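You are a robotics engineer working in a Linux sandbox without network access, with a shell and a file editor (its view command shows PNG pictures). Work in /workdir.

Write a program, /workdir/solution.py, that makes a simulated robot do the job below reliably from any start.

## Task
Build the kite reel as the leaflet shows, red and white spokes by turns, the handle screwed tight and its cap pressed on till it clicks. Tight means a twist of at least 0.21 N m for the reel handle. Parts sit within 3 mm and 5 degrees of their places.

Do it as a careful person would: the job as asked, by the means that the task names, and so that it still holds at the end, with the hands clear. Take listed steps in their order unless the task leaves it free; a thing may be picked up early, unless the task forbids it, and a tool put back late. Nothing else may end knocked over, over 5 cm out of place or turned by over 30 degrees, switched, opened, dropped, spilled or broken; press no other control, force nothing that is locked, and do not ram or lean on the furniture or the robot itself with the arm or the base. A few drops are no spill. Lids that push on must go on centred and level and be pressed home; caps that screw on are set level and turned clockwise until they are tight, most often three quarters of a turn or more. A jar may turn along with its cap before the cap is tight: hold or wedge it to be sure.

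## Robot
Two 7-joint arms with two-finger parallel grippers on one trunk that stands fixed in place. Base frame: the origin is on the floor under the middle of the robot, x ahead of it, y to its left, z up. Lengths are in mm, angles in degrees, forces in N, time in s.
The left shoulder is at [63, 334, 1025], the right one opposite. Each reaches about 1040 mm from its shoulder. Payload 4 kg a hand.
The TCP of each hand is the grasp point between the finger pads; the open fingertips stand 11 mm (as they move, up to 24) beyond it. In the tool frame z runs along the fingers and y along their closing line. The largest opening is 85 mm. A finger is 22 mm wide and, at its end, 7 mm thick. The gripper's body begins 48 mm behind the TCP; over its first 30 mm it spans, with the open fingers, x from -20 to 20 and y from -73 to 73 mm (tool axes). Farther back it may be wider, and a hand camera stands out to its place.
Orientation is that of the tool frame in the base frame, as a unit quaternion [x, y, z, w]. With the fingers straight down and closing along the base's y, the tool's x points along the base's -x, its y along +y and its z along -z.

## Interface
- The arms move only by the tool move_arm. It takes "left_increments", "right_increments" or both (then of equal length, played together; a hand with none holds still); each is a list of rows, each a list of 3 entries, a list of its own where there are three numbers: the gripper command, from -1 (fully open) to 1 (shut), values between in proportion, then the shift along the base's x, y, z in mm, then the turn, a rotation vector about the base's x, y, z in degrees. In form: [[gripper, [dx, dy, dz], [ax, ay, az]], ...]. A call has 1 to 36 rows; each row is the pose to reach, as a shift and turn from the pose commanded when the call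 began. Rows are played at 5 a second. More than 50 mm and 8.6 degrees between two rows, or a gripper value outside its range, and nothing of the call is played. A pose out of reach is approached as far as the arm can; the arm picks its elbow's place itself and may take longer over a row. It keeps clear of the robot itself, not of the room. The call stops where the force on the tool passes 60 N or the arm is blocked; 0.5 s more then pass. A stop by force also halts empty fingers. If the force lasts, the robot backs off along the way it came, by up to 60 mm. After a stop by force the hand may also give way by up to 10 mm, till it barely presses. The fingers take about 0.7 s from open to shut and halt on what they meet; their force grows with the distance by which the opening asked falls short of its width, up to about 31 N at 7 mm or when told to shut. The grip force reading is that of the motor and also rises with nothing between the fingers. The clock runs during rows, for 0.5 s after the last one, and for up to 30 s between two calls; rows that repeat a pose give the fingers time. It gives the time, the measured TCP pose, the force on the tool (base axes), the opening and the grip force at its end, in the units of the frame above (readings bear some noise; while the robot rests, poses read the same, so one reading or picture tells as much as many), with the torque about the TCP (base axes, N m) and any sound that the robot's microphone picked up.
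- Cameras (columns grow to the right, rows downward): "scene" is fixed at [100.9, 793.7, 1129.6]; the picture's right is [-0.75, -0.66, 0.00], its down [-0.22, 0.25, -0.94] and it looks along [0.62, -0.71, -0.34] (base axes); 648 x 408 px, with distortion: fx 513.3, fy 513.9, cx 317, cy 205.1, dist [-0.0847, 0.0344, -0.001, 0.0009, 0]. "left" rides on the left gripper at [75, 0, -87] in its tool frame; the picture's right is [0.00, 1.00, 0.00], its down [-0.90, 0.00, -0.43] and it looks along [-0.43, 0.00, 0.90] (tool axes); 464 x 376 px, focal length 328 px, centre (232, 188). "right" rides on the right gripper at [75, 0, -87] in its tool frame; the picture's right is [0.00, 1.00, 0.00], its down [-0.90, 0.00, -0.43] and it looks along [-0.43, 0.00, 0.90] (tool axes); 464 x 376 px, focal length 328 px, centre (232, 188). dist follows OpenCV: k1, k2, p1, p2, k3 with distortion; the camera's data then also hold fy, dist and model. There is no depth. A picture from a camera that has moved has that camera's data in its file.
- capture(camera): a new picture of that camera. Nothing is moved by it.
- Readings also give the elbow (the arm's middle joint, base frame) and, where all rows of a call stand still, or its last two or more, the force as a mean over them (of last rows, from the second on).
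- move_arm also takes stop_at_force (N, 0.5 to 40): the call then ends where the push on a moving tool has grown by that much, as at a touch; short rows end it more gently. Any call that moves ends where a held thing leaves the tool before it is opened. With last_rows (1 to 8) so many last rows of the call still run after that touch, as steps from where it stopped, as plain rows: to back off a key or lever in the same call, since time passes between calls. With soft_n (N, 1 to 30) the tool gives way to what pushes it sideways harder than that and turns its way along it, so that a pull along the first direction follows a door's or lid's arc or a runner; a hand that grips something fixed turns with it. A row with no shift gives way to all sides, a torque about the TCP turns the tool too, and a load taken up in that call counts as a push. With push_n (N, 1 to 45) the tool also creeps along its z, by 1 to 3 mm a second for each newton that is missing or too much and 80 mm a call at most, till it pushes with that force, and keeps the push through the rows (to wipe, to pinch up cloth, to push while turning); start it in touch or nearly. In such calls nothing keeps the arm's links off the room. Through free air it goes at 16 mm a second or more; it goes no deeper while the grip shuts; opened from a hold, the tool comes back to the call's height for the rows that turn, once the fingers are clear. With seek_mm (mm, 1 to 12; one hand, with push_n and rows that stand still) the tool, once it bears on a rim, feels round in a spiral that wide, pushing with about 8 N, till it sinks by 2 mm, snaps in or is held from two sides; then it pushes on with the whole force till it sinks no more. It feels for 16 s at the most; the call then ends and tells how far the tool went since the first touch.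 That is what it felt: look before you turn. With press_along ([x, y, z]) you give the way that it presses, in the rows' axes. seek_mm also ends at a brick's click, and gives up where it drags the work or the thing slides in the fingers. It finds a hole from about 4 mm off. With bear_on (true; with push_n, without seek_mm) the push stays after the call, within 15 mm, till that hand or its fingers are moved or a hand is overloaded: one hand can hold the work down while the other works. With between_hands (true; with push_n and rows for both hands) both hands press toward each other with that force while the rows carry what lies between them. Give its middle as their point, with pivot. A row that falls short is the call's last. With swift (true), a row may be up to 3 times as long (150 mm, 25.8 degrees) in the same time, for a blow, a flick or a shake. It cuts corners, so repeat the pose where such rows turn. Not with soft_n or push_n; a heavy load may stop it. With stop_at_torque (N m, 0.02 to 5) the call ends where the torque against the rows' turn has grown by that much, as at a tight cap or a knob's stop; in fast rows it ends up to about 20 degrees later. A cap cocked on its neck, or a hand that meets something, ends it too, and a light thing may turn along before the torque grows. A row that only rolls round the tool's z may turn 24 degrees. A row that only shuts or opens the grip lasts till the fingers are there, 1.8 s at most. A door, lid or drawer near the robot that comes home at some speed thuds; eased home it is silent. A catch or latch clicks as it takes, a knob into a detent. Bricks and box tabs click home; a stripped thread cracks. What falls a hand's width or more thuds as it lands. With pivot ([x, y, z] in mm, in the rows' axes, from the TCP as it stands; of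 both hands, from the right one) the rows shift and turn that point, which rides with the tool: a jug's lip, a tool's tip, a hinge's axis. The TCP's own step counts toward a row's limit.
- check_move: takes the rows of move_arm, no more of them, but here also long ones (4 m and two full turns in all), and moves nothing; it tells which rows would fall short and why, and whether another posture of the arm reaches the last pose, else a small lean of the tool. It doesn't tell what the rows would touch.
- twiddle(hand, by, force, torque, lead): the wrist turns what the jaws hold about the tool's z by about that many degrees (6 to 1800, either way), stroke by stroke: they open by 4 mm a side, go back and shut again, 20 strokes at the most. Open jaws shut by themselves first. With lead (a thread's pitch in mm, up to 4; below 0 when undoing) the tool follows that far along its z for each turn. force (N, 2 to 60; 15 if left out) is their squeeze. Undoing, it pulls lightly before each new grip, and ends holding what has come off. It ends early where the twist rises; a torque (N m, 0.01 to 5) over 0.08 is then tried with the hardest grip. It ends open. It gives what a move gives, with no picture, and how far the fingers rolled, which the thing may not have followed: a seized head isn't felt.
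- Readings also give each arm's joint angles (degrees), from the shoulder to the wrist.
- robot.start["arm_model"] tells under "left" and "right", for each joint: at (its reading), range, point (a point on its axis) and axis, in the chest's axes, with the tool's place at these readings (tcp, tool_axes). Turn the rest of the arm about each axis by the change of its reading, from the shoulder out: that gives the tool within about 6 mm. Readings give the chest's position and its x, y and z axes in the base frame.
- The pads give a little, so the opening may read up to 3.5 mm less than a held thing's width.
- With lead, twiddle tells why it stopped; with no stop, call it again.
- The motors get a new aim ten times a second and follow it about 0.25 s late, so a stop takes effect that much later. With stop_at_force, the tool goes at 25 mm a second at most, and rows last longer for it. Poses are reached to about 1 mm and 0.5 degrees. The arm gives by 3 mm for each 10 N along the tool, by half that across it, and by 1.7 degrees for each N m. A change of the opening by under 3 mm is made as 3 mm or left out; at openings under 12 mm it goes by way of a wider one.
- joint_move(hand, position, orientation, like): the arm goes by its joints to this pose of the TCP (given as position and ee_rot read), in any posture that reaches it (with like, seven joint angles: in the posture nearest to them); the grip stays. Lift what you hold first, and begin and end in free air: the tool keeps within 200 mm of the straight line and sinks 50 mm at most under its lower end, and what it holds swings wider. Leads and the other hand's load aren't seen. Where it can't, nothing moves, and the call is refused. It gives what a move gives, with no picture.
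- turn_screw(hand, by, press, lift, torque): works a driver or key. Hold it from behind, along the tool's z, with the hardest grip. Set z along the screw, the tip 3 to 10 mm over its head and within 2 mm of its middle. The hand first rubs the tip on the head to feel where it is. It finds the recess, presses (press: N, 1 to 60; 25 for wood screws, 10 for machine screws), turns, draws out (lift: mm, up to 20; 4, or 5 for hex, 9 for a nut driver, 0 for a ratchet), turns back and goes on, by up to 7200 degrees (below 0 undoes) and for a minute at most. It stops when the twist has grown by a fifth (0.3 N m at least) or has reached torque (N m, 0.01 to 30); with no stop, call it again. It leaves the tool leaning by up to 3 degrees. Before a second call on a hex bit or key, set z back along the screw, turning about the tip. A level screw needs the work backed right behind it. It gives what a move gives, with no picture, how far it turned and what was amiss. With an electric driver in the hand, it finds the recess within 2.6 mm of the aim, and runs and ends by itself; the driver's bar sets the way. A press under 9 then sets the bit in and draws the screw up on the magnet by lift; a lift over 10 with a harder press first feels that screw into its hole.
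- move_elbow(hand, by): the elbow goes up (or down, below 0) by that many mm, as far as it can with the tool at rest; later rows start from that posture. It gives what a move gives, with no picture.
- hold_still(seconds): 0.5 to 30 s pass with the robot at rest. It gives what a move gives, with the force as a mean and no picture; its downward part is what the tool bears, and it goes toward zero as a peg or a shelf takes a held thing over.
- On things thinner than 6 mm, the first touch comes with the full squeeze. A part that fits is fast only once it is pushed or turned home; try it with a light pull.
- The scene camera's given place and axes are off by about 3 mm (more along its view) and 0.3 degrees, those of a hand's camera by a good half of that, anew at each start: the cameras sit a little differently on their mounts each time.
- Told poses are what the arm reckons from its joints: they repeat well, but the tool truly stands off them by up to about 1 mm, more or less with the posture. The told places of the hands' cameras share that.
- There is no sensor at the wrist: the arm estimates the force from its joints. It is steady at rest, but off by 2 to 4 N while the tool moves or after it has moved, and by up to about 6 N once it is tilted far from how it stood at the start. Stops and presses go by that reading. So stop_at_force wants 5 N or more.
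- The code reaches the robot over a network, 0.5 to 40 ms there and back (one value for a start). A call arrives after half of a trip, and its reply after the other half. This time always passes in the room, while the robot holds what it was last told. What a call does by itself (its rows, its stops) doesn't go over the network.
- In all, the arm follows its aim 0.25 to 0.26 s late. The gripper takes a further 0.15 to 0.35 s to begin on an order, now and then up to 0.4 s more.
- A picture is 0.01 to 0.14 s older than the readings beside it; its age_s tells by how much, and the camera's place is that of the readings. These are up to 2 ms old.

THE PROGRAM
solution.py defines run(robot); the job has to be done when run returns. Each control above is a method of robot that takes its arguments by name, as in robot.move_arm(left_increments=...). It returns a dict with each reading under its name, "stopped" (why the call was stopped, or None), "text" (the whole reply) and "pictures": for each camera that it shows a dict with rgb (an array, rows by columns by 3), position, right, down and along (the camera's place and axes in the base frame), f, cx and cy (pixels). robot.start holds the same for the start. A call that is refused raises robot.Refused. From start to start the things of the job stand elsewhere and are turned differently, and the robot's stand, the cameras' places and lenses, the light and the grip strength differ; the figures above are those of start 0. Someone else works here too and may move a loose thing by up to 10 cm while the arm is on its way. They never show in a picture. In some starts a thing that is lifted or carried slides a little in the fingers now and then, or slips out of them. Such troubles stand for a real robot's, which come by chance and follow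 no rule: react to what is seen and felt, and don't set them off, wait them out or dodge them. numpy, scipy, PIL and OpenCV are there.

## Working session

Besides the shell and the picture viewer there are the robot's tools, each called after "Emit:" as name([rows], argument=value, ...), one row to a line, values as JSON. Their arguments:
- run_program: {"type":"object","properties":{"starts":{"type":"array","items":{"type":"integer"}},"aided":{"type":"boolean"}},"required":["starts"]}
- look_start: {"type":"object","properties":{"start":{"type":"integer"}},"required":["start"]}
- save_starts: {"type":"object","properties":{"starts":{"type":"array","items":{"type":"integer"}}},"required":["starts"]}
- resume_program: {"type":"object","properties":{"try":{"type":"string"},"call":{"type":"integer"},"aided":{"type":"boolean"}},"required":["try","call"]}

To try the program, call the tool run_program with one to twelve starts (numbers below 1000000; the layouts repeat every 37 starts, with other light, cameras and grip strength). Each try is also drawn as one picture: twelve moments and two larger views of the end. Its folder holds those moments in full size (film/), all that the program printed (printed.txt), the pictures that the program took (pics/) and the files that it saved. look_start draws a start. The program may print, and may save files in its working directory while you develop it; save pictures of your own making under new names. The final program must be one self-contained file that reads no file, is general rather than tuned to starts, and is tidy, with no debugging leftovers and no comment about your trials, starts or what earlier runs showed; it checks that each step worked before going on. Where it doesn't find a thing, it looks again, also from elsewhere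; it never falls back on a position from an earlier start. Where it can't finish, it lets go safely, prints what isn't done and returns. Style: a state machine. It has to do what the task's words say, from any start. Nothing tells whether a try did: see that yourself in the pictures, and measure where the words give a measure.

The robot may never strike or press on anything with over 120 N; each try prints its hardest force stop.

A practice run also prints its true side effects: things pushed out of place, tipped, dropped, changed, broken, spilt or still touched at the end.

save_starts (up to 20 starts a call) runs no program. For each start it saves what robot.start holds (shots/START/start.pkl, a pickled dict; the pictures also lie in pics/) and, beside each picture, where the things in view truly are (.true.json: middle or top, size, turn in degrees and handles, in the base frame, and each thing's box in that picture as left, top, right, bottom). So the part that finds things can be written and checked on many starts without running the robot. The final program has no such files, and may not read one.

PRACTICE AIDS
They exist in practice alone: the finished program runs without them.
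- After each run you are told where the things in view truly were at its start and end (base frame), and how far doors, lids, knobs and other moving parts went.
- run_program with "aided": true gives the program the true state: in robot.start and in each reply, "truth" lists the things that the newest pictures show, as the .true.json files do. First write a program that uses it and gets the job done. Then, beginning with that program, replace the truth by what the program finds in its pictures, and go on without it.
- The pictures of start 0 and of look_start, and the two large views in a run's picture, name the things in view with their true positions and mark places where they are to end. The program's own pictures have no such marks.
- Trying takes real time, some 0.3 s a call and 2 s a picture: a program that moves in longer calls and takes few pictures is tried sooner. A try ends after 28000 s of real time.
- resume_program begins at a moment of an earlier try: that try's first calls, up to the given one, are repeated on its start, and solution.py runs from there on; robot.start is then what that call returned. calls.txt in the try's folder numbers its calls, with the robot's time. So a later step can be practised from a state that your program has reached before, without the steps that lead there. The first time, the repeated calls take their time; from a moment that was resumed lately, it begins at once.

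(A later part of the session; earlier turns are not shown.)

```bash
cd /workdir && wc -l src/*.py && cat build.sh && cat src/p1.py
```

```text
  305 src/p1.py
  287 src/p2.py
  278 src/p3.py
  365 src/p4.py
  761 src/p5.py
 1996 total
cd /workdir; if [ "$1" = final ]; then cat src/p[0-9].py > solution.py; else (cat src/p[0-9].py; sed "s/@INJ@/$1/" devhook.py) > solution.py; fi; python3 -c "exec(open('solution.py').read())"
"""Builds the kite reel: hub, spokes, drilled disc, bearing, collar, handle and cap.

Every part is a turned shape that is found and measured by fitting its outline to the
pictures of the hand cameras. The left hand assembles. The right hand passes it what lies
too far off and holds the reel while the handle is tightened. Units: mm, degrees, N.
"""
import collections
import functools
import itertools
import re

import cv2
import numpy as np
from scipy.spatial.transform import Rotation

UP = np.array([0.0, 0.0, 1.0])


# ---------------------------------------------------------------- geometry

def unit(v):
    return v / np.maximum(np.linalg.norm(v, axis=-1, keepdims=True), 1e-9)


def turn(vector):
    """The rotation matrix of a rotation vector."""
    return Rotation.from_rotvec(vector, degrees=True).as_matrix()


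def turn_of(matrix):
    return Rotation.from_matrix(matrix).as_rotvec(degrees=True)


def turn_onto(a, b):
    """The least rotation that takes direction a to direction b."""
    normal = np.cross(a, b)
    if np.linalg.norm(normal) < 1e-9:
        normal = np.cross(a, [0.6, 0.8, 0.0]) * 1e-9
    return turn(unit(normal) * angle_between(a, b))


def angle_between(a, b):
    return np.degrees(np.arctan2(np.linalg.norm(np.cross(a, b)), np.dot(a, b)))


def heading(angle):
    return np.array([np.cos(np.radians(angle)), np.sin(np.radians(angle)), 0.0])


def bearing_of(v):
    return np.degrees(np.arctan2(v[1], v[0]))


def wrap(angle, period=360.0):
    return (angle + period / 2) % period - period / 2


def flat_distance(a, b):
    return float(np.hypot(a[0] - b[0], a[1] - b[1]))


class Pose:
    """A place p and axes R (as columns)."""

    def __init__(self, p, R=np.eye(3)):
        self.p, self.R = np.array(p, float), np.array(R, float)

    def __mul__(self, other):
        return Pose(self.out(other.p), self.R @ other.R)

    def inverse(self):
        return Pose(-self.p @ self.R, self.R.T)

    def out(self, points):
        return np.asarray(points, float) @ self.R.T + self.p

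    def into(self, points):
        return (points - self.p) @ self.R

    def moved(self, shift):
        return Pose(self.p + shift, self.R)

    def turned(self, rotation, about):
        return Pose(about + rotation @ (self.p - about), rotation @ self.R)

    @property
    def axis(self):
        return self.R[:, 2]


def ring(radius, height, angles):
    radius, height, angles = np.broadcast_arrays(radius, height, angles)
    return np.stack([radius * np.cos(angles), radius * np.sin(angles), height], -1)


class Shape:
    """A turned part. Its profile lists (radius, height, paint of the stretch that follows),
    out along the bottom, up the side and in over the top. grip gives the width between the
    pads, the height at which they hold, and how far that spot lies beyond the TCP."""

    GRAIN = 0.25
    BORDER = 4.0

    def __init__(self, name, profile, grip, holes=None, two_way=False):
        self.name, self.holes, self.two_way = name, holes, two_way
        self.width, self.grip_height, self.grip_depth = grip
        self.corners = np.array([row[:2] for row in profile], float)
        self.paints = [row[2] for row in profile]
        self.runs = np.roll(self.corners, -1, 0) - self.corners
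        self.normals = unit(self.runs[:, ::-1] * [1, -1])
        self.radius, self.height = self.corners.max(0)
        self.middle = UP * self.height / 2
        self.size = np.hypot(self.radius, self.height / 2)
        bend = (self.normals * np.roll(self.normals, 1, 0)).sum(1)
        self.creases = [bend[i] < 0.75 or paint != self.paints[i - 1]
                        for i, paint in enumerate(self.paints)]
        cells = (self.corners + [0, self.BORDER]) / self.GRAIN
        section = np.zeros((cells.max(0)[::-1] + self.BORDER / self.GRAIN).astype(int), np.uint8)
        cv2.fillPoly(section, [np.round(cells).astype(np.int32)], 1)
        self.section = cv2.erode(section, np.ones((3, 3), np.uint8)) > 0
        self.skin, self.skin_normals, self.skin_paints = self.cover(max(2.5, self.size / 14))

    def cover(self, spacing):
        """Points spread over the surface, with their normals and paints."""
        points, normals, paints = [], [], []
        for corner, run, normal, paint in zip(self.corners, self.runs, self.normals, self.paints):
            steps = int(np.ceil(np.linalg.norm(run) / spacing)) if paint not in (None, 'bore') else 0
            for step in range(steps):
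                radius, height = corner + run * (step + 0.5) / steps
                count = max(6, int(2 * np.pi * radius / spacing))
                angles = (np.arange(count) + step % 2 / 2) * 2 * np.pi / count
                points.append(ring(radius, height, angles))
                normals.append(ring(normal[0], normal[1], angles))
                paints += [paint] * count
        return np.concatenate(points), np.concatenate(normals), np.array(paints)

    def contains(self, points):
        rows = ((points[..., 2] + self.BORDER) / self.GRAIN + 0.5).astype(int)
        columns = (np.hypot(points[..., 0], points[..., 1]) / self.GRAIN + 0.5).astype(int)
        return self.section[np.clip(rows, 0, self.section.shape[0] - 1),
                            np.minimum(columns, self.section.shape[1] - 1)]

    def outline(self, eye, spacing, holes=True):
        """Points and tangents of the edges that an eye at this place could see."""
        points, tangents = [], []
        eye_radius, eye_angle = np.hypot(eye[0], eye[1]), np.arctan2(eye[1], eye[0])
        for i, ((radius, height), run) in enumerate(zip(self.corners, self.runs)):
            normal = self.normals[i]
            if radius > 0:
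                count = int(np.clip(2 * np.pi * radius / spacing, 12, 90))
                angles = np.arange(count) * 2 * np.pi / count
                outward = eye_radius * np.cos(angles - eye_angle) - radius
                before, after = (n[0] * outward + n[1] * (eye[2] - height) > 0
                                 for n in (self.normals[i - 1], normal))
                angles = angles[(before | after) if self.creases[i] else (before != after)]
                points.append(ring(radius, height, angles))
                tangents.append(ring(1.0, 0.0, angles + np.pi / 2))
            if normal[0] > 0.1:
                lean = normal[1] * (eye[2] - height) / normal[0]
                cosine = (radius - lean) / max(eye_radius, 1e-6)
                count = int(np.linalg.norm(run) / spacing + 0.5)
                if abs(cosine) < 1 and count:
                    share = (np.arange(count) + 0.5) / count
                    for angle in eye_angle + np.arccos(cosine) * np.array([-1, 1]):
                        points.append(ring(radius + run[0] * share, height + run[1] * share, angle))
                        tangents.append(np.tile(unit(ring(run[0], run[1], angle)), (count, 1)))
        if self.holes and holes:
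            radius, height = self.holes
            angles = np.arange(12) * np.pi / 6
            for hole in range(6):
                points.append(ring(radius, height, angles) + SPOKE_CIRCLE * heading(60 * hole))
                tangents.append(ring(1.0, 0.0, angles + np.pi / 2))
        return np.concatenate(points), np.concatenate(tangents)


def disc_face(height):
    return [(0, 0, 'blue'), (84.9, 0, 'blue'), (84.7, height, 'blue'), (79.3, height, 'white'),
            (75.8, height, 'blue'), (47.3, height, 'white'), (43.8, height, 'blue'),
            (39.3, height, 'red'), (35.8, height, 'blue')]


def spoke_shape(colour):
    return Shape(colour + ' spoke', [
        (0, 0, 'wood'), (4.9, 0, 'wood'), (4.9, 10.3, colour), (8.9, 10.3, colour),
        (8.9, 75.6, colour), (4.9, 75.6, 'wood'), (4.9, 84.5, 'wood'), (0, 84.5, None)],
        grip=(18, 64, 13), two_way=True)


SPOKE_CIRCLE = 62.0
SHOULDER = (8.9, 80.6)
BASE = Shape('disc with axle', [
    *disc_face(15), (4.9, 15, 'steel'), (4.9, 137, 'steel'), (0, 137, None)],
    grip=(10, 94, 5), holes=(5.5, 15))
DISC = Shape('drilled disc', [
    *disc_face(12), (21.8, 12, 'blue'), (21.8, 25.5, 'blue'), (16, 25.5, 'blue'),
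    (16, 22.6, 'blue'), (5.3, 22.6, 'bore'), (0, 22.6, None)], grip=(43, 20, 16.5), holes=(5.8, 12))
HUB = Shape('hub', [
    (0, 0, 'dark'), (5.3, 0, 'wood'), (15.6, 0, 'wood'), (15.6, 65.3, 'wood'), (5.3, 65.3, 'dark'),
    (0, 65.3, None)], grip=(32, 54, 16), two_way=True)
SPOKES = RED_SPOKE, WHITE_SPOKE = spoke_shape('red'), spoke_shape('white')
BEARING = Shape('ball bearing', [
    (5.1, 0, 'steel'), (8.2, 0, 'seal'), (12.3, 0, 'steel'), (14.6, 0, 'steel'),
    (14.6, 9, 'steel'), (12.3, 9, 'seal'), (8.2, 9, 'steel'), (5.1, 9, 'bore')],
    grip=(29, 5, 20), two_way=True)
COLLAR = Shape('brass collar', [
    (5.2, 0, 'brass'), (10.6, 0, 'brass'), (10.6, 12, 'brass'), (5.2, 12, 'bore')],
    grip=(21, 6, 20), two_way=True)
HANDLE = Shape('handle', [
    (0, 15, 'bore'), (5, 15, 'bore'), (5, 0, 'brass'), (13.3, 0, 'brass'), (13.3, 17.1, 'brown'),
    (15.5, 24.4, 'brown'), (15.9, 84.5, 'brown'), (14.5, 89.9, 'brown'), (10.1, 89.9, 'wood'),
    (10.1, 96.5, 'wood'), (8.6, 99, 'wood'), (0, 99, None)], grip=(32, 67, 12))
CAP = Shape('cap', [
    (0, 9, 'bore'), (10, 9, 'bore'), (10, 0, 'red'), (15.8, 0, 'red'), (15.9, 12.6, 'red'),
    (12, 14.5, 'red'), (7, 16.1, 'red'), (0, 17, None)], grip=(32, 6, 19.5))
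OVER = turn([180, 0, 0])


class Thing:
    """A part and what is known of where it is. Once fitted it has a seat on the reel."""

    def __init__(self, shape, pose=None):
        self.shape, self.pose = shape, pose
        self.seat = None
        self.last_seen = None
        self.views = []
        self.bad_grips = []

    @property
    def middle(self):
        return self.pose.out(self.shape.middle)

    @property
    def skin(self):
        return self.pose.out(self.shape.skin)

    @property
    def lean(self):
        return angle_between(self.pose.axis, UP)

    @property
    def hull(self):
        """The skin with its upper faces a little sunk, as a fingertip may come close to those."""
        return self.skin - UP * 2.2 * (self.shape.skin_normals @ self.pose.R[2] > 0.95)[:, None]

    def lose(self):
        self.last_seen, self.pose, self.seat = self.middle, None, None

    def distances(self, points):
        """How far the points lie outside the cylinder that encloses the thing."""
        local = self.pose.into(points) - self.shape.middle
        beyond = np.stack([np.hypot(local[..., 0], local[..., 1]) - self.shape.radius,
                           np.abs(local[..., 2]) - self.shape.height / 2], -1)
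        return np.linalg.norm(np.maximum(beyond, 0), axis=-1) + np.minimum(beyond.max(-1), 0)

    def overlaps(self, other):
        inner = self.middle + 0.7 * (self.skin - self.middle)
        return other.shape.contains(other.pose.into(inner)).mean() > 0.1


def unhidden(eye, points, things):
    """Which points are not hidden from the eye by these things."""
    steps = np.concatenate([np.geomspace(0.8, 20, 12), np.arange(25, 170, 5.0)])
    seen = np.ones(len(points), bool)
    towards = unit(eye - points)
    for thing in things:
        offset = thing.middle - points
        aside = (offset ** 2).sum(1) - (offset * towards).sum(1) ** 2
        near = seen & (aside < thing.shape.size ** 2)
        if near.any():
            rays = points[near, None] + towards[near, None] * steps[:, None]
            seen[near] = ~thing.shape.contains(thing.pose.into(rays)).any(1)
    return seen


CAMERA = np.array([75.0, 0.0, -87.0])


def tool_axes(yaw, tilt=0.0):
    """Fingers down, the camera on the side of this yaw, the fingers swung toward it by tilt."""
    return turn([0, 0, yaw]) @ turn([0, -tilt, 0]) @ OVER


def finger_length(gap):
    return 24 - 13 * (gap / 85) ** 2.5


def hand_boxes(gap):
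    """The hand as boxes (lowest and highest corner) in the tool frame, for y above 0."""
    inner, tip = gap / 2, finger_length(gap)
    return np.array([
        [[-11, inner, tip - 38], [11, inner + 7, tip]],
        [[-14, inner + 1, -50], [14, inner + 16, tip - 33]],
        [[-12, inner + 8, -60], [12, inner + 29, tip - 42]],
        [[-12, inner + 8, -78], [12, max(54, inner + 31), tip - 56]],
        [[-20, 0, -78], [20, max(64, inner + 31), -48]],
        [[-52, 0, -140], [42, 64, -78]],
        [[40, 0, -125], [102, 26, -72]],
        [[-52, 0, -330], [48, 48, -140]]], float)


def box_distances(points, boxes):
    """How far each point (tool frame) lies outside each box; below 0 inside."""
    mirrored = np.stack([points[..., 0], np.abs(points[..., 1]), points[..., 2]], -1)[..., None, :]
    beyond = np.maximum(boxes[:, 0] - mirrored, mirrored - boxes[:, 1])
    return np.linalg.norm(np.maximum(beyond, 0), axis=-1) + np.minimum(beyond.max(-1), 0)
```

```bash
cd /workdir && cat src/p2.py
```

```text
# ---------------------------------------------------------------- pictures

def lookup(image, pixels):
    """The image's values at these (column, row) places, which come as a 2-D array."""
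    pixels = pixels.astype(np.float32)
    return cv2.remap(image, pixels[..., 0], pixels[..., 1], cv2.INTER_LINEAR,
                     borderMode=cv2.BORDER_REPLICATE)


class View:
    """A picture from a hand's camera, with where the camera and the fingers stood."""

    def __init__(self, picture, side, tool, gap, mount_error):
        axes = np.array([picture[key] for key in ('right', 'down', 'along')], float).T
        self.told = Pose(picture['position'], Rotation.from_matrix(axes).as_matrix())
        self.camera = self.told * mount_error
        self.side, self.tool, self.gap = side, tool, gap
        self.focal = picture['f']
        self.centre = np.array([picture['cx'], picture['cy']]) - 0.5
        self.rgb = cv2.GaussianBlur(np.asarray(picture['rgb'], np.float32), (0, 0), 0.8)
        self.limit = np.array(self.rgb.shape[1::-1]) - 1
        light = cv2.GaussianBlur(self.rgb.mean(2), (0, 0), 3)[..., None] + 25
        self.slopes = [cv2.Sobel(self.rgb, cv2.CV_32F, dx, 1 - dx) / (8 * light) for dx in (1, 0)]

    def project(self, points, camera=None):
        local = (camera or self.camera).into(points)
        return self.centre + self.focal * local[..., :2] / np.maximum(local[..., 2:], 1.0)

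    def scale(self, point):
        """Millimetres per pixel at this point."""
        return max(self.camera.into(point)[2], 30.0) / self.focal

    def frames(self, pixels, margin=3):
        return ((pixels > margin) & (pixels < self.limit - margin)).all(-1)

    def past_fingers(self, points):
        """Which points lie in the picture and are not hidden by the fingers."""
        seen = self.frames(self.project(points))
        start, run = self.tool.into(points), (self.camera.p - points) @ self.tool.R
        for (low, high), side in itertools.product(hand_boxes(self.gap)[:5], (1, -1)):
            mirror = np.array([1, side, 1])
            ends = (np.array([low, high])[:, None] - start * mirror) / (run * mirror + 1e-9)
            seen &= np.maximum(ends.min(0).max(1), 0.0) > np.minimum(ends.max(0).min(1), 1.0)
        return seen

    def sees(self, points, things):
        seen = self.past_fingers(points)
        seen[seen] = unhidden(self.camera.p, points[seen], things)
        return seen

    def outline(self, thing, others=(), spacing=4.0, holes=True, whole=False):
        """The thing's visible edges (whole: all that it does not hide itself): points in its
        own frame, and normals in the picture."""
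        points, tangents = thing.shape.outline(
            thing.pose.into(self.camera.p), spacing * self.scale(thing.middle), holes)
        screens = [thing] + [other for other in others if other is not thing]
        placed = thing.pose.out(points)
        seen = unhidden(self.camera.p, placed, screens) if whole else self.sees(placed, screens)
        points, tangents = points[seen], tangents[seen]
        along = unit(self.project(thing.pose.out(points + 0.1 * tangents))
                     - self.project(thing.pose.out(points)))
        return points, along[:, ::-1] * [1, -1]

    def edge_peaks(self, pixels, normals, reach):
        """Offsets along each normal, and the strength of the edge that peaks at each."""
        steps = np.arange(-reach - 0.5, reach + 0.6, 0.5)
        track = pixels[:, None] + steps[:, None] * normals[:, None]
        by_column, by_row = (lookup(slope, track) for slope in self.slopes)
        nx, ny = normals[:, 0, None, None], normals[:, 1, None, None]
        across = np.linalg.norm(by_column * nx + by_row * ny, axis=-1)
        along = np.linalg.norm(by_column * ny - by_row * nx, axis=-1)
        smooth = cv2.GaussianBlur(across, (5, 1), 1.0)
        before, here, after = smooth[:, :-2], smooth[:, 1:-1], smooth[:, 2:]
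        peak = (here > before) & (here >= after)
        offsets = steps[1:-1] + peak * 0.25 * (after - before) / np.maximum(
            2 * here - before - after, 1e-9)
        return offsets, peak * edge_strength(across, along)[:, 1:-1]

    def open_pixels(self):
        """Which pixels show something other than the fingers."""
        columns, rows = np.meshgrid(np.arange(self.limit[0] + 1), np.arange(self.limit[1] + 1))
        rays = (np.stack([columns, rows], -1)[::2, ::2] - self.centre) / self.focal
        far = self.camera.out(300 * np.dstack([rays, np.ones(rays.shape[:2])]))
        seen = self.past_fingers(far.reshape(-1, 3)).reshape(rays.shape[:2])
        return seen[rows // 2, columns // 2]

    def edge_maps(self, slack):
        """For each of eight directions, the strongest edge within slack pixels of each pixel."""
        maps = []
        for angle in np.arange(8) * np.pi / 8:
            across, along = (np.linalg.norm(self.slopes[0] * np.cos(a) + self.slopes[1] * np.sin(a),
                                            axis=-1) for a in (angle, angle + np.pi / 2))
            maps.append(self.widen(edge_strength(across, along), slack, 0.3))
        return np.array(maps)

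    def widen(self, image, slack, unseen):
        image = cv2.dilate(image.astype(np.float32), np.ones((2 * slack + 1,) * 2, np.uint8))
        return np.where(self.open_pixels, image, np.float32(unseen))

    def cells(self, points):
        """Row and column of the pixel nearest to each point."""
        pixels = np.clip(self.project(points) + 0.5, 0, self.limit).astype(int)
        return pixels[..., 1], pixels[..., 0]


def likeness(rgb, paint):
    """From 0 to 1: how well these colours go with the paint."""
    def above(value, low, high):
        return np.clip((value - low) / (high - low), 0, 1)

    logs = np.log(rgb + 8)
    red, yellow, light = logs[..., 0] - logs[..., 1], logs[..., 1] - logs[..., 2], rgb.mean(-1)
    grey = above(np.abs(red), 0.35, 0.15) * above(np.abs(yellow), 0.42, 0.25)
    warm = above(red, -0.05, 0.05) * above(yellow, 0.1, 0.25)
    if paint == 'blue':
        return above(yellow, 0.0, -0.15)
    if paint == 'red':
        return above(red - np.maximum(yellow, 0), 0.05, 0.3) * above(red, 0.25, 0.4)
    if paint == 'white':
        return np.maximum(grey, 0.4 * warm) * above(light, 15, 40)
    if paint == 'steel':
        return np.maximum(grey, 0.3)
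    if paint == 'seal':
        return grey * above(light, 190, 150)
    if paint == 'dark':
        return above(light, 110, 60)
    if paint == 'brass':
        return np.maximum.reduce([warm * above(yellow - red, 0.4, 0.7), above(light, 185, 210),
                                  warm * (0.3 + 0.4 * above(light, 45, 25))])
    if paint == 'brown':
        return above(red, 0.3, 0.48) * above(red - yellow, 0.5, 0.25) * above(light, 140, 105)
    return warm * above(red - yellow, 0.4, 0.1) * above(light, 12, 30)


def edge_strength(across, along):
    """From 0 to 1: how surely these slopes across and along a line show an edge on it."""
    slope = np.maximum(across - 1.5 * along, 0) ** 2
    return slope / (slope + 0.04 ** 2)


def fit_edges(views, things, others, place, spread, reach=4.0, holes=True):
    """The parameters x that lay the things' outlines on the edges in the views. place(x, view)
    gives the things' motion and the camera's pose; spread is how far x may stray from 0."""
    spread = np.asarray(spread, float)
    x = np.zeros(len(spread))
    for width in (reach / 2, max(reach / 4, 1.0), 0.7):
        slopes, offsets, strengths = [], [], []
        for view in views:
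            motion, camera = place(x, view)
            models = [Thing(thing.shape, motion * thing.pose) for thing in things]
            outlines = [view.outline(model, [*models, *others], holes=holes) for model in models]
            points = np.concatenate([thing.pose.out(outline[0])
                                     for thing, outline in zip(things, outlines)])
            normals = np.concatenate([outline[1] for outline in outlines])
            if len(points) < 8:
                continue
            pixels = view.project(motion.out(points), camera)
            nudged = [place(x + 0.01 * step, view) for step in np.eye(len(x))]
            slopes.append(np.stack([((view.project(m.out(points), c) - pixels) * normals).sum(1)
                                    for m, c in nudged], 1) / 0.01)
            offset, strength = view.edge_peaks(pixels, normals, reach)
            offsets.append(offset)
            strengths.append(strength)
        if not slopes:
            break
        slopes, offsets, strengths = map(np.concatenate, (slopes, offsets, strengths))
        step = np.zeros(len(x))
        for _ in range(8):
            misses = offsets - (slopes @ step)[:, None]
            votes = strengths * np.exp(-0.5 * (misses / width) ** 2)
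            votes /= votes.sum(1, keepdims=True) + 0.3
            weighted = slopes.T * votes.sum(1) / 2
            step = np.linalg.solve(weighted @ slopes + np.diag(spread ** -2),
                                   slopes.T @ (votes * offsets).sum(1) / 2 - x / spread ** 2)
        x += step
    return x


def nudge(x, about):
    """The motion that turns by x[3:] about a point and shifts by x[:3]."""
    return Pose([0, 0, 0]).turned(turn(x[3:6]), about).moved(x[:3])


def fit_motion(views, things, others, spread, reach=4.0, holes=True):
    """The small motion of the things, all together, that fits the views best."""
    def place(x, view):
        return nudge(x, things[0].middle), view.camera

    return nudge(fit_edges(views, things, others, place, spread, reach, holes), things[0].middle)


def fit_pose(views, thing, others, spread, reach=4.0, holes=True):
    return fit_motion(views, [thing], others, spread, reach, holes) * thing.pose


def judge(views, thing, others):
    """From 0 to 1: how well the views bear out that the thing is where it is said to be."""
    shape = thing.shape
    edges, cores, colours = [np.zeros(12)], [np.zeros(4)], {}
    for view in views:
        points, normals = view.outline(thing, others, holes=False)
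        if len(points) == 0:
            continue
        edges.append(view.edge_peaks(view.project(thing.pose.out(points)), normals, 1.5)[1].max(1))
        cores.append(edges[-1][np.hypot(points[:, 0], points[:, 1]) < 25])
        towards = unit(thing.pose.into(view.camera.p) - shape.skin)
        seen = (shape.skin_normals * towards).sum(1) > 0.35
        seen[seen] = view.sees(thing.skin[seen], [thing, *others])
        for paint in set(shape.skin_paints[seen]):
            cells = view.cells(thing.skin[seen & (shape.skin_paints == paint)])
            colours.setdefault(paint, []).extend(likeness(view.rgb[cells], paint))
    if not colours:
        return 0.0
    colour = np.average([np.log(np.mean(c) + 0.1) for c in colours.values()],
                        weights=[min(len(c), 30) for c in colours.values()])
    edge = 0.7 * np.concatenate(edges).mean() + 0.3 * np.concatenate(cores).mean()
    return float(edge * np.exp(colour))


def sweep(view, shape, attitudes, step, level, middle=None, radius=np.inf):
    """Scores and poses of the places in the view that look most like the shape resting on this
    level in one of these attitudes."""
    middle = view.camera.p if middle is None else middle
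    span = np.arange(-min(radius, 330), min(radius, 330), step)
    grid = np.stack(np.meshgrid(middle[0] + span, middle[1] + span, [level]), -1).reshape(-1, 3)
    grid = grid[view.open_pixels[view.cells(grid + UP * 10)]
                | view.open_pixels[view.cells(grid + UP * shape.height)]]
    if len(grid) == 0:
        return []
    slack = max(1, int(0.5 * step / view.scale(grid.mean(0)) + 0.3))
    edge_maps = view.edge_maps(slack)
    paint_maps = {paint: view.widen(likeness(view.rgb, paint), slack, 0.45)
                  for paint in set(shape.skin_paints)}
    found = []
    for attitude in attitudes:
        rest = resting_pose(shape, attitude, np.zeros(3))
        skin = rest.out(shape.skin)
        upper = (shape.skin_normals @ attitude[2] > 0.7) & (skin[:, 2] > 3)
        places, colour = grid, np.ones(len(grid))
        for paint in sorted(set(shape.skin_paints[upper])):
            points = skin[upper & (shape.skin_paints == paint)]
            points = points[np.linspace(0, len(points) - 1, 7).astype(int)]
            match = paint_maps[paint][view.cells(places[:, None] + points)].mean(1)
            keep = match > 0.48
            places, colour = places[keep], (colour * match)[keep]
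        tiles = np.floor(places[:, :2] / 70) @ [1, 1000]
        for tile in np.unique(tiles):
            inside = places[tiles == tile]
            model = Thing(shape, rest.moved(inside.mean(0)))
            points, normals = view.outline(model, spacing=5.0, holes=False, whole=True)
            directions = np.round(np.arctan2(normals[:, 1], normals[:, 0]) * 8 / np.pi).astype(int)
            cells = view.cells(inside[:, None] + rest.out(points))
            scores = edge_maps[(directions % 8, *cells)].mean(1) * colour[tiles == tile] ** 0.5
            for _ in range(2):
                best = inside[scores.argmax()]
                found.append((scores.max(), rest.moved(best)))
                scores = scores * (np.linalg.norm(inside - best, axis=1) > 20)
    return found


def resting_pose(shape, attitude, spot):
    """The shape in this attitude with its middle above the spot and its lowest point at it."""
    upright = attitude[2, 2]
    lowest = (shape.corners[:, 1] * upright
              - shape.corners[:, 0] * np.sqrt(max(1 - upright ** 2, 0))).min()
    return Pose(spot - attitude @ shape.middle * [1, 1, 0] - UP * lowest, attitude)


def fit_spin(views, disc, others, filled=()):
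    """The disc's pose, turned so that its holes, and the spokes in the filled ones, lie on
    those in the views. Of turns that fit equally well it takes the least."""
    radii, heights = np.array([SHOULDER if hole in filled else disc.shape.holes
                               for hole in range(6)]).T
    spins = np.arange(-180, 180, 1.0) if filled else np.arange(-30, 30, 1.0)
    centres = ring(SPOKE_CIRCLE, heights, np.radians(spins[:, None] + np.arange(0, 360, 60)))
    points = disc.pose.out(centres[:, :, None] + ring(radii[:, None], 0.0, np.arange(10) * np.pi / 5))
    scores = -0.01 * np.minimum(np.abs(spins), 3)
    for view in views:
        pixels = view.project(points)
        normals = unit(pixels - view.project(disc.pose.out(centres))[:, :, None])
        strengths = view.edge_peaks(pixels.reshape(-1, 2), normals.reshape(-1, 2), 1.5)[1].max(1)
        strengths[~view.sees(points.reshape(-1, 3), others)] = 0.15
        scores += strengths.reshape(len(spins), -1).mean(1)
    return disc.pose * Pose([0, 0, 0], turn([0, 0, spins[scores.argmax()]]))
```

```bash
cd /workdir && cat src/p3.py
```

```text
# ---------------------------------------------------------------- what is where

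class Fault(Exception):
    """A step went wrong in a way that another try may mend. A grave fault uses up several tries."""

    def __init__(self, what, gravity=1):
        super().__init__(what)
        self.gravity = gravity


def level_attitude(R):
    """The attitude nearest to R that has its axis straight up or straight down."""
    return turn_onto(R[:, 2], UP * np.sign(R[2, 2])) @ R


def lying_attitude(yaw):
    return turn([0, 0, yaw]) @ turn([0, 90, 0])


class Bench:
    """The parts, and the board and the table that they lie on."""

    SURE = 0.42
    LIKELY = 0.3
    BOARD_HALF = np.array([170, 430])
    BOARD_THICKNESS = 9.0
    RACK_MIDDLE, RACK_HALF, RACK_HEIGHT = np.array([-35, 255]), np.array([16, 137]), 10.0

    def __init__(self):
        shapes = [BASE, DISC, *[RED_SPOKE] * 3, *[WHITE_SPOKE] * 3,
                  BEARING, CAP, HANDLE, HUB, COLLAR]
        self.things = [Thing(shape) for shape in shapes]
        self.base, self.disc = self.things[:2]
        self.board_top = 744.0
        self.board = None

    def one(self, shape):
        return next(thing for thing in self.things if thing.shape is shape)

    def known(self, *but):
        return [thing for thing in self.things if thing.pose is not None and thing not in but]

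    def fitted(self):
        return [thing for thing in self.things if thing.seat is not None]

    def obstacles(self, *but):
        """Points on all known parts but these, and on the rack's edge."""
        return np.concatenate([thing.hull for thing in self.known(*but)] + [self.rack_edge])

    @property
    def rack_edge(self):
        along = np.linspace(-1, 1, 60)
        outline = [(side, step) for side in (-1, 1) for step in along]
        outline += [(step, side) for side in (-1, 1) for step in along[::6]]
        points = self.board.out(np.pad(self.RACK_MIDDLE + self.RACK_HALF * outline, ((0, 0), (0, 1))))
        return points * [1, 1, 0] + UP * (self.board_top + self.RACK_HEIGHT - 2.2)

    def set_reel(self, pose):
        self.base.pose = Pose(pose.p, turn(UP * bearing_of(pose.R[:, 0])))
        for thing in self.fitted():
            thing.pose = self.base.pose * thing.seat

    def beyond_board(self, points):
        """How far the points lie outside the board's outline; below 0 inside."""
        return (np.abs(self.board.into(points)[..., :2]) - self.BOARD_HALF).max(-1)

    def beyond_rack(self, points):
        local = self.board.into(points)[..., :2]
        return (np.abs(local - self.RACK_MIDDLE) - self.RACK_HALF).max(-1)

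    def ground(self, points):
        """The height of the table, the board or the rack under the points."""
        return (self.board_top - self.BOARD_THICKNESS * (self.beyond_board(points) > 3)
                + self.RACK_HEIGHT * (self.beyond_rack(points) < 0))

    def place_board(self):
        """Takes the board's place from the spokes in its rack, and its height from the base."""
        spokes = np.array([thing.pose.p for thing in self.known()
                           if thing.shape in SPOKES and thing.lean < 15])
        if len(spokes) < 3 or self.base.pose is None:
            raise Fault('the rack of spokes or the disc with the axle was not found')
        slope = np.polyfit(spokes[:, 1], spokes[:, 0], 1)[0]
        ends = spokes[[spokes[:, 1].argmin(), spokes[:, 1].argmax()]]
        rack = Pose(ends.mean(0), turn([0, 0, -np.degrees(np.arctan(slope))]))
        self.board = rack * Pose([*-self.RACK_MIDDLE, 0])
        if abs(self.base.pose.p[2] - self.board_top) > 7:
            self.board_top = self.base.pose.p[2]

    def shelves(self, thing):
        """(height, middle, radius) of the discs' faces and the rack, where a thing may land."""
        if self.board is None:
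            return []
        discs = [disc for disc in self.known(thing) if disc.shape.holes and disc.lean < 3]
        return [(self.board_top + self.RACK_HEIGHT, self.board.out([*self.RACK_MIDDLE, 0]), 140.0),
                *((disc.pose.p[2] + disc.shape.holes[1], disc.middle, DISC.radius) for disc in discs)]

    def settle(self, thing):
        """Sets a thing that rests level, or nearly so, exactly on what bears it."""
        shape, pose = thing.shape, thing.pose
        levels = [self.board_top - self.BOARD_THICKNESS, self.board_top]
        beyond = self.beyond_board(thing.middle)
        if abs(beyond) > shape.radius + 4 or shape.holes:
            levels = [levels[int(beyond < 0)]]
        if not shape.holes:
            levels += [level for level, middle, radius in self.shelves(thing)
                       if flat_distance(thing.middle, middle) < radius
                       and (radius == DISC.radius or self.beyond_rack(thing.middle) < 0)]
        if abs(thing.lean - 90) < 5:
            attitude = turn_onto(pose.axis, pose.axis * [1, 1, 0]) @ pose.R
        elif min(thing.lean, 180 - thing.lean) < (5 if shape.size > 30 else 15):
            attitude = level_attitude(pose.R)
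        else:
            return
        rests = [resting_pose(shape, attitude, np.array([*thing.middle[:2], level]))
                 for level in levels]
        misses = [abs(rest.out(shape.middle)[2] - thing.middle[2]) for rest in rests]
        if min(misses) < 6:
            thing.pose = rests[int(np.argmin(misses))]

    def refine(self, thing, pose, views, first):
        """The score and pose of the best fit to the views, starting from a pose seen in one."""
        shape, others = thing.shape, self.known(thing)
        model = Thing(shape, pose)
        lying = abs(model.lean - 90) < 45
        lean = 8.0 if 4 < model.lean < 176 else 0.3 if shape.holes else 2.0
        model.pose = fit_pose([first], model, others, [4, 4, 1, lean, lean, lean], 5, False)
        ray = unit(first.camera.p - model.middle)
        starts = [(model.pose.moved(ray * rise / ray[2]), lean) for rise in (3, -6)]
        if self.board is not None and abs(self.beyond_board(model.middle)) < shape.size + 5:
            local = self.board.into(model.middle)[:2]
            side = int((np.abs(local) - self.BOARD_HALF).argmax())
            edge = np.cross(UP, self.board.R[:, side] * np.sign(local[side]))
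            if not shape.holes and (lying or shape.height < 30):
                slope = turn(edge * (12 if lying else 22))
                starts.append((model.pose.turned(slope, model.middle), 6.0))
        fits = []
        for model.pose, lean in starts:
            model.pose = fit_pose(views, model, others, [4, 4, 3, lean, lean, lean], 5, False)
            if not any(model.overlaps(other) for other in others if other.seat is None):
                fits.append((judge(views, model, others), model.pose))
        return max(fits, key=lambda fit: fit[0], default=(0.0, pose))

    def attitudes(self, shape, kind):
        """The attitudes of a part that rests as usual, has fallen over, or leans on something."""
        if kind == 'leaning':
            leans = (10, 25, 45) if shape.holes else (20, 45, 70)
            return [turn([0, 0, yaw]) @ turn([0, lean, 0]) for lean in leans
                    for yaw in range(0, 360, 15 if shape.size * lean > 1000 else 30)]
        if (kind == 'usual') != (shape is HANDLE):
            return [np.eye(3)]
        if shape.holes:
            return []
        period = 180 if shape.two_way else 360
        step = 7.5 if shape.height > 30 else 15
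        lying = [lying_attitude(yaw) for yaw in np.arange(0, period, step)]
        return lying + [OVER] * (shape is CAP)

    def find(self, things, views, kind='usual'):
        """Looks for these things, all of one shape, in the views and notes those it finds."""
        shape = things[0].shape
        attitudes = self.attitudes(shape, kind)
        step = 4.0 if len(attitudes) > 1 else 2.0
        places = [(self.board_top - 3, None, np.inf)]
        if shape is not BASE:
            places += [shelf for shelf in self.shelves(things[0]) if shelf[2] == DISC.radius]
        hits = sorted(((score, pose, view) for view in views for place in places
                       for score, pose in sweep(view, shape, attitudes, step, *place)),
                      key=lambda hit: -hit[0])
        tried, fits = [], []
        for _, pose, view in hits:
            model = Thing(shape, pose)
            if any(model.overlaps(other) for other in self.known(*things) + tried):
                continue
            tried.append(model)
            same_hand = [other for other in views if other.side == view.side]
            fits.append((*self.refine(things[0], pose, same_hand, view), same_hand))
            if len(tried) > len(things) + 3:
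                break
        missing = list(things)
        for score, pose, same_hand in sorted(fits, key=lambda fit: -fit[0]):
            model = Thing(shape, pose)
            taken = any(model.overlaps(thing) for thing in things if thing not in missing)
            if missing and score > self.SURE and not taken:
                thing = missing.pop(0)
                thing.pose, thing.views = pose, same_hand
                if shape.holes:
                    thing.pose = fit_spin(same_hand, thing, self.known(thing))
                if self.board is not None:
                    self.settle(thing)
        return not missing

    def find_discs(self, views, kind='usual'):
        """The two discs look alike: each is the one whose middle fits it better."""
        for thing, rival in ((self.base, DISC), (self.disc, BASE)):
            if thing.pose is None and self.find([thing], views, kind):
                swapped = thing.pose * Pose(UP * (thing.shape.holes[1] - rival.holes[1]))
                if judge(thing.views, Thing(rival, swapped), []) > judge(thing.views, thing, []):
                    thing.pose = None

    def follow(self, thing, view, reach=8.0):
        """Updates a loose thing from a new view; tells whether it is about where it was."""
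        others = self.known(thing)
        if view.sees(thing.skin, others).mean() < 0.2:
            return True
        model = Thing(thing.shape, thing.pose)
        level = min(model.lean, 180 - model.lean) < 1
        lean, spin = (0.1, 1.0) if level else (2.0, 8.0)
        for span in (reach, 3.0):
            model.pose = fit_pose([view], model, others, [5, 5, 0.3, lean, lean, spin], span)
        if judge([view], model, others) < self.LIKELY:
            return False
        stayed = flat_distance(model.middle, thing.middle) < 5
        thing.views = [old for old in thing.views if stayed and old.side == view.side][-3:] + [view]
        if not level and len(thing.views) > 1:
            model.pose = fit_pose(thing.views, model, others, [2, 2, 2, 4, 4, 4], 3.0)
            self.settle(model)
            model.pose = fit_pose([view], model, others, [2, 2, 0.1, 0.1, 0.1, 2], 3.0)
        thing.pose = model.pose
        return True

    @property
    def deck(self):
        """The reel's upper disc."""
        return self.disc if self.disc.seat else self.base

    def shows_reel(self, view):
        """Whether enough of the upper disc should be in the view to tell the reel's place."""
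        circle = ring(SPOKE_CIRCLE, self.deck.shape.holes[1] + 1, np.arange(24) * np.pi / 12)
        return view.sees(self.deck.pose.out(circle), self.known(self.deck)).mean() > 0.2

    def follow_reel(self, view, reach=8.0):
        """Updates the reel from a new view; tells whether it is about where it was."""
        before, deck = self.base.pose, self.deck
        reel = [self.base, *self.fitted()]
        loose = self.known(*reel)
        level = [0.05, 0.05]
        self.set_reel(fit_motion([view], [deck], self.known(deck), [6, 6, 0.5, *level, 0.1], reach,
                                 holes=False) * before)
        filled = [round(bearing_of(thing.seat.p) / 60) % 6 for thing in self.fitted()
                  if thing.seat.p[:2].any() and deck is self.base]
        centred = [thing for thing in self.fitted() if thing is not deck and not thing.seat.p[:2].any()]
        if angle_between(view.camera.p - deck.middle, UP) < 58:
            spun = fit_spin([view], deck, loose + centred, filled)
            self.set_reel(spun * deck.pose.inverse() * self.base.pose)
        self.set_reel(fit_motion([view], reel, loose, [2, 2, 0.7, *level, 1.5], 3.0) * self.base.pose)
        if judge([view], deck, self.known(deck)) < self.SURE:
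            self.set_reel(before)
            return False
        return True

    def search_reel(self, view, radius):
        """Looks for the reel within this radius of where it was; tells whether it was found."""
        deck, before = self.deck, self.base.pose
        hits = sweep(view, deck.shape, [np.eye(3)], 2.5, deck.pose.p[2], deck.middle, radius)
        rival = None if self.disc.seat or self.disc.pose is None else self.disc.middle
        shifts = [(pose.p - deck.pose.p) * [1, 1, 0]
                  for _, pose in sorted(hits, key=lambda hit: -hit[0])
                  if rival is None or flat_distance(pose.p, rival) > 40]
        for shift in shifts[:3]:
            self.set_reel(before.moved(shift))
            if self.follow_reel(view):
                return True
        self.set_reel(before)
        return False

    def free_spots(self, thing, radius):
        """Places on the board, and how much room a thing of this radius has at each."""
        xs, ys = (np.arange(-half + 32, half - 31, 12.0) for half in self.BOARD_HALF)
        spots = self.board.out(np.stack(np.meshgrid(xs, ys, [0]), -1).reshape(-1, 3))
        spots[:, 2] = self.board_top
        room = self.beyond_rack(spots)
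        for other in self.known(thing):
            if other.middle[2] - other.shape.size < self.board_top + 100:
                apart = np.linalg.norm(spots[:, None, :2] - other.skin[::3, :2], axis=-1)
                room = np.minimum(room, apart.min(1))
        return spots, room - radius
```

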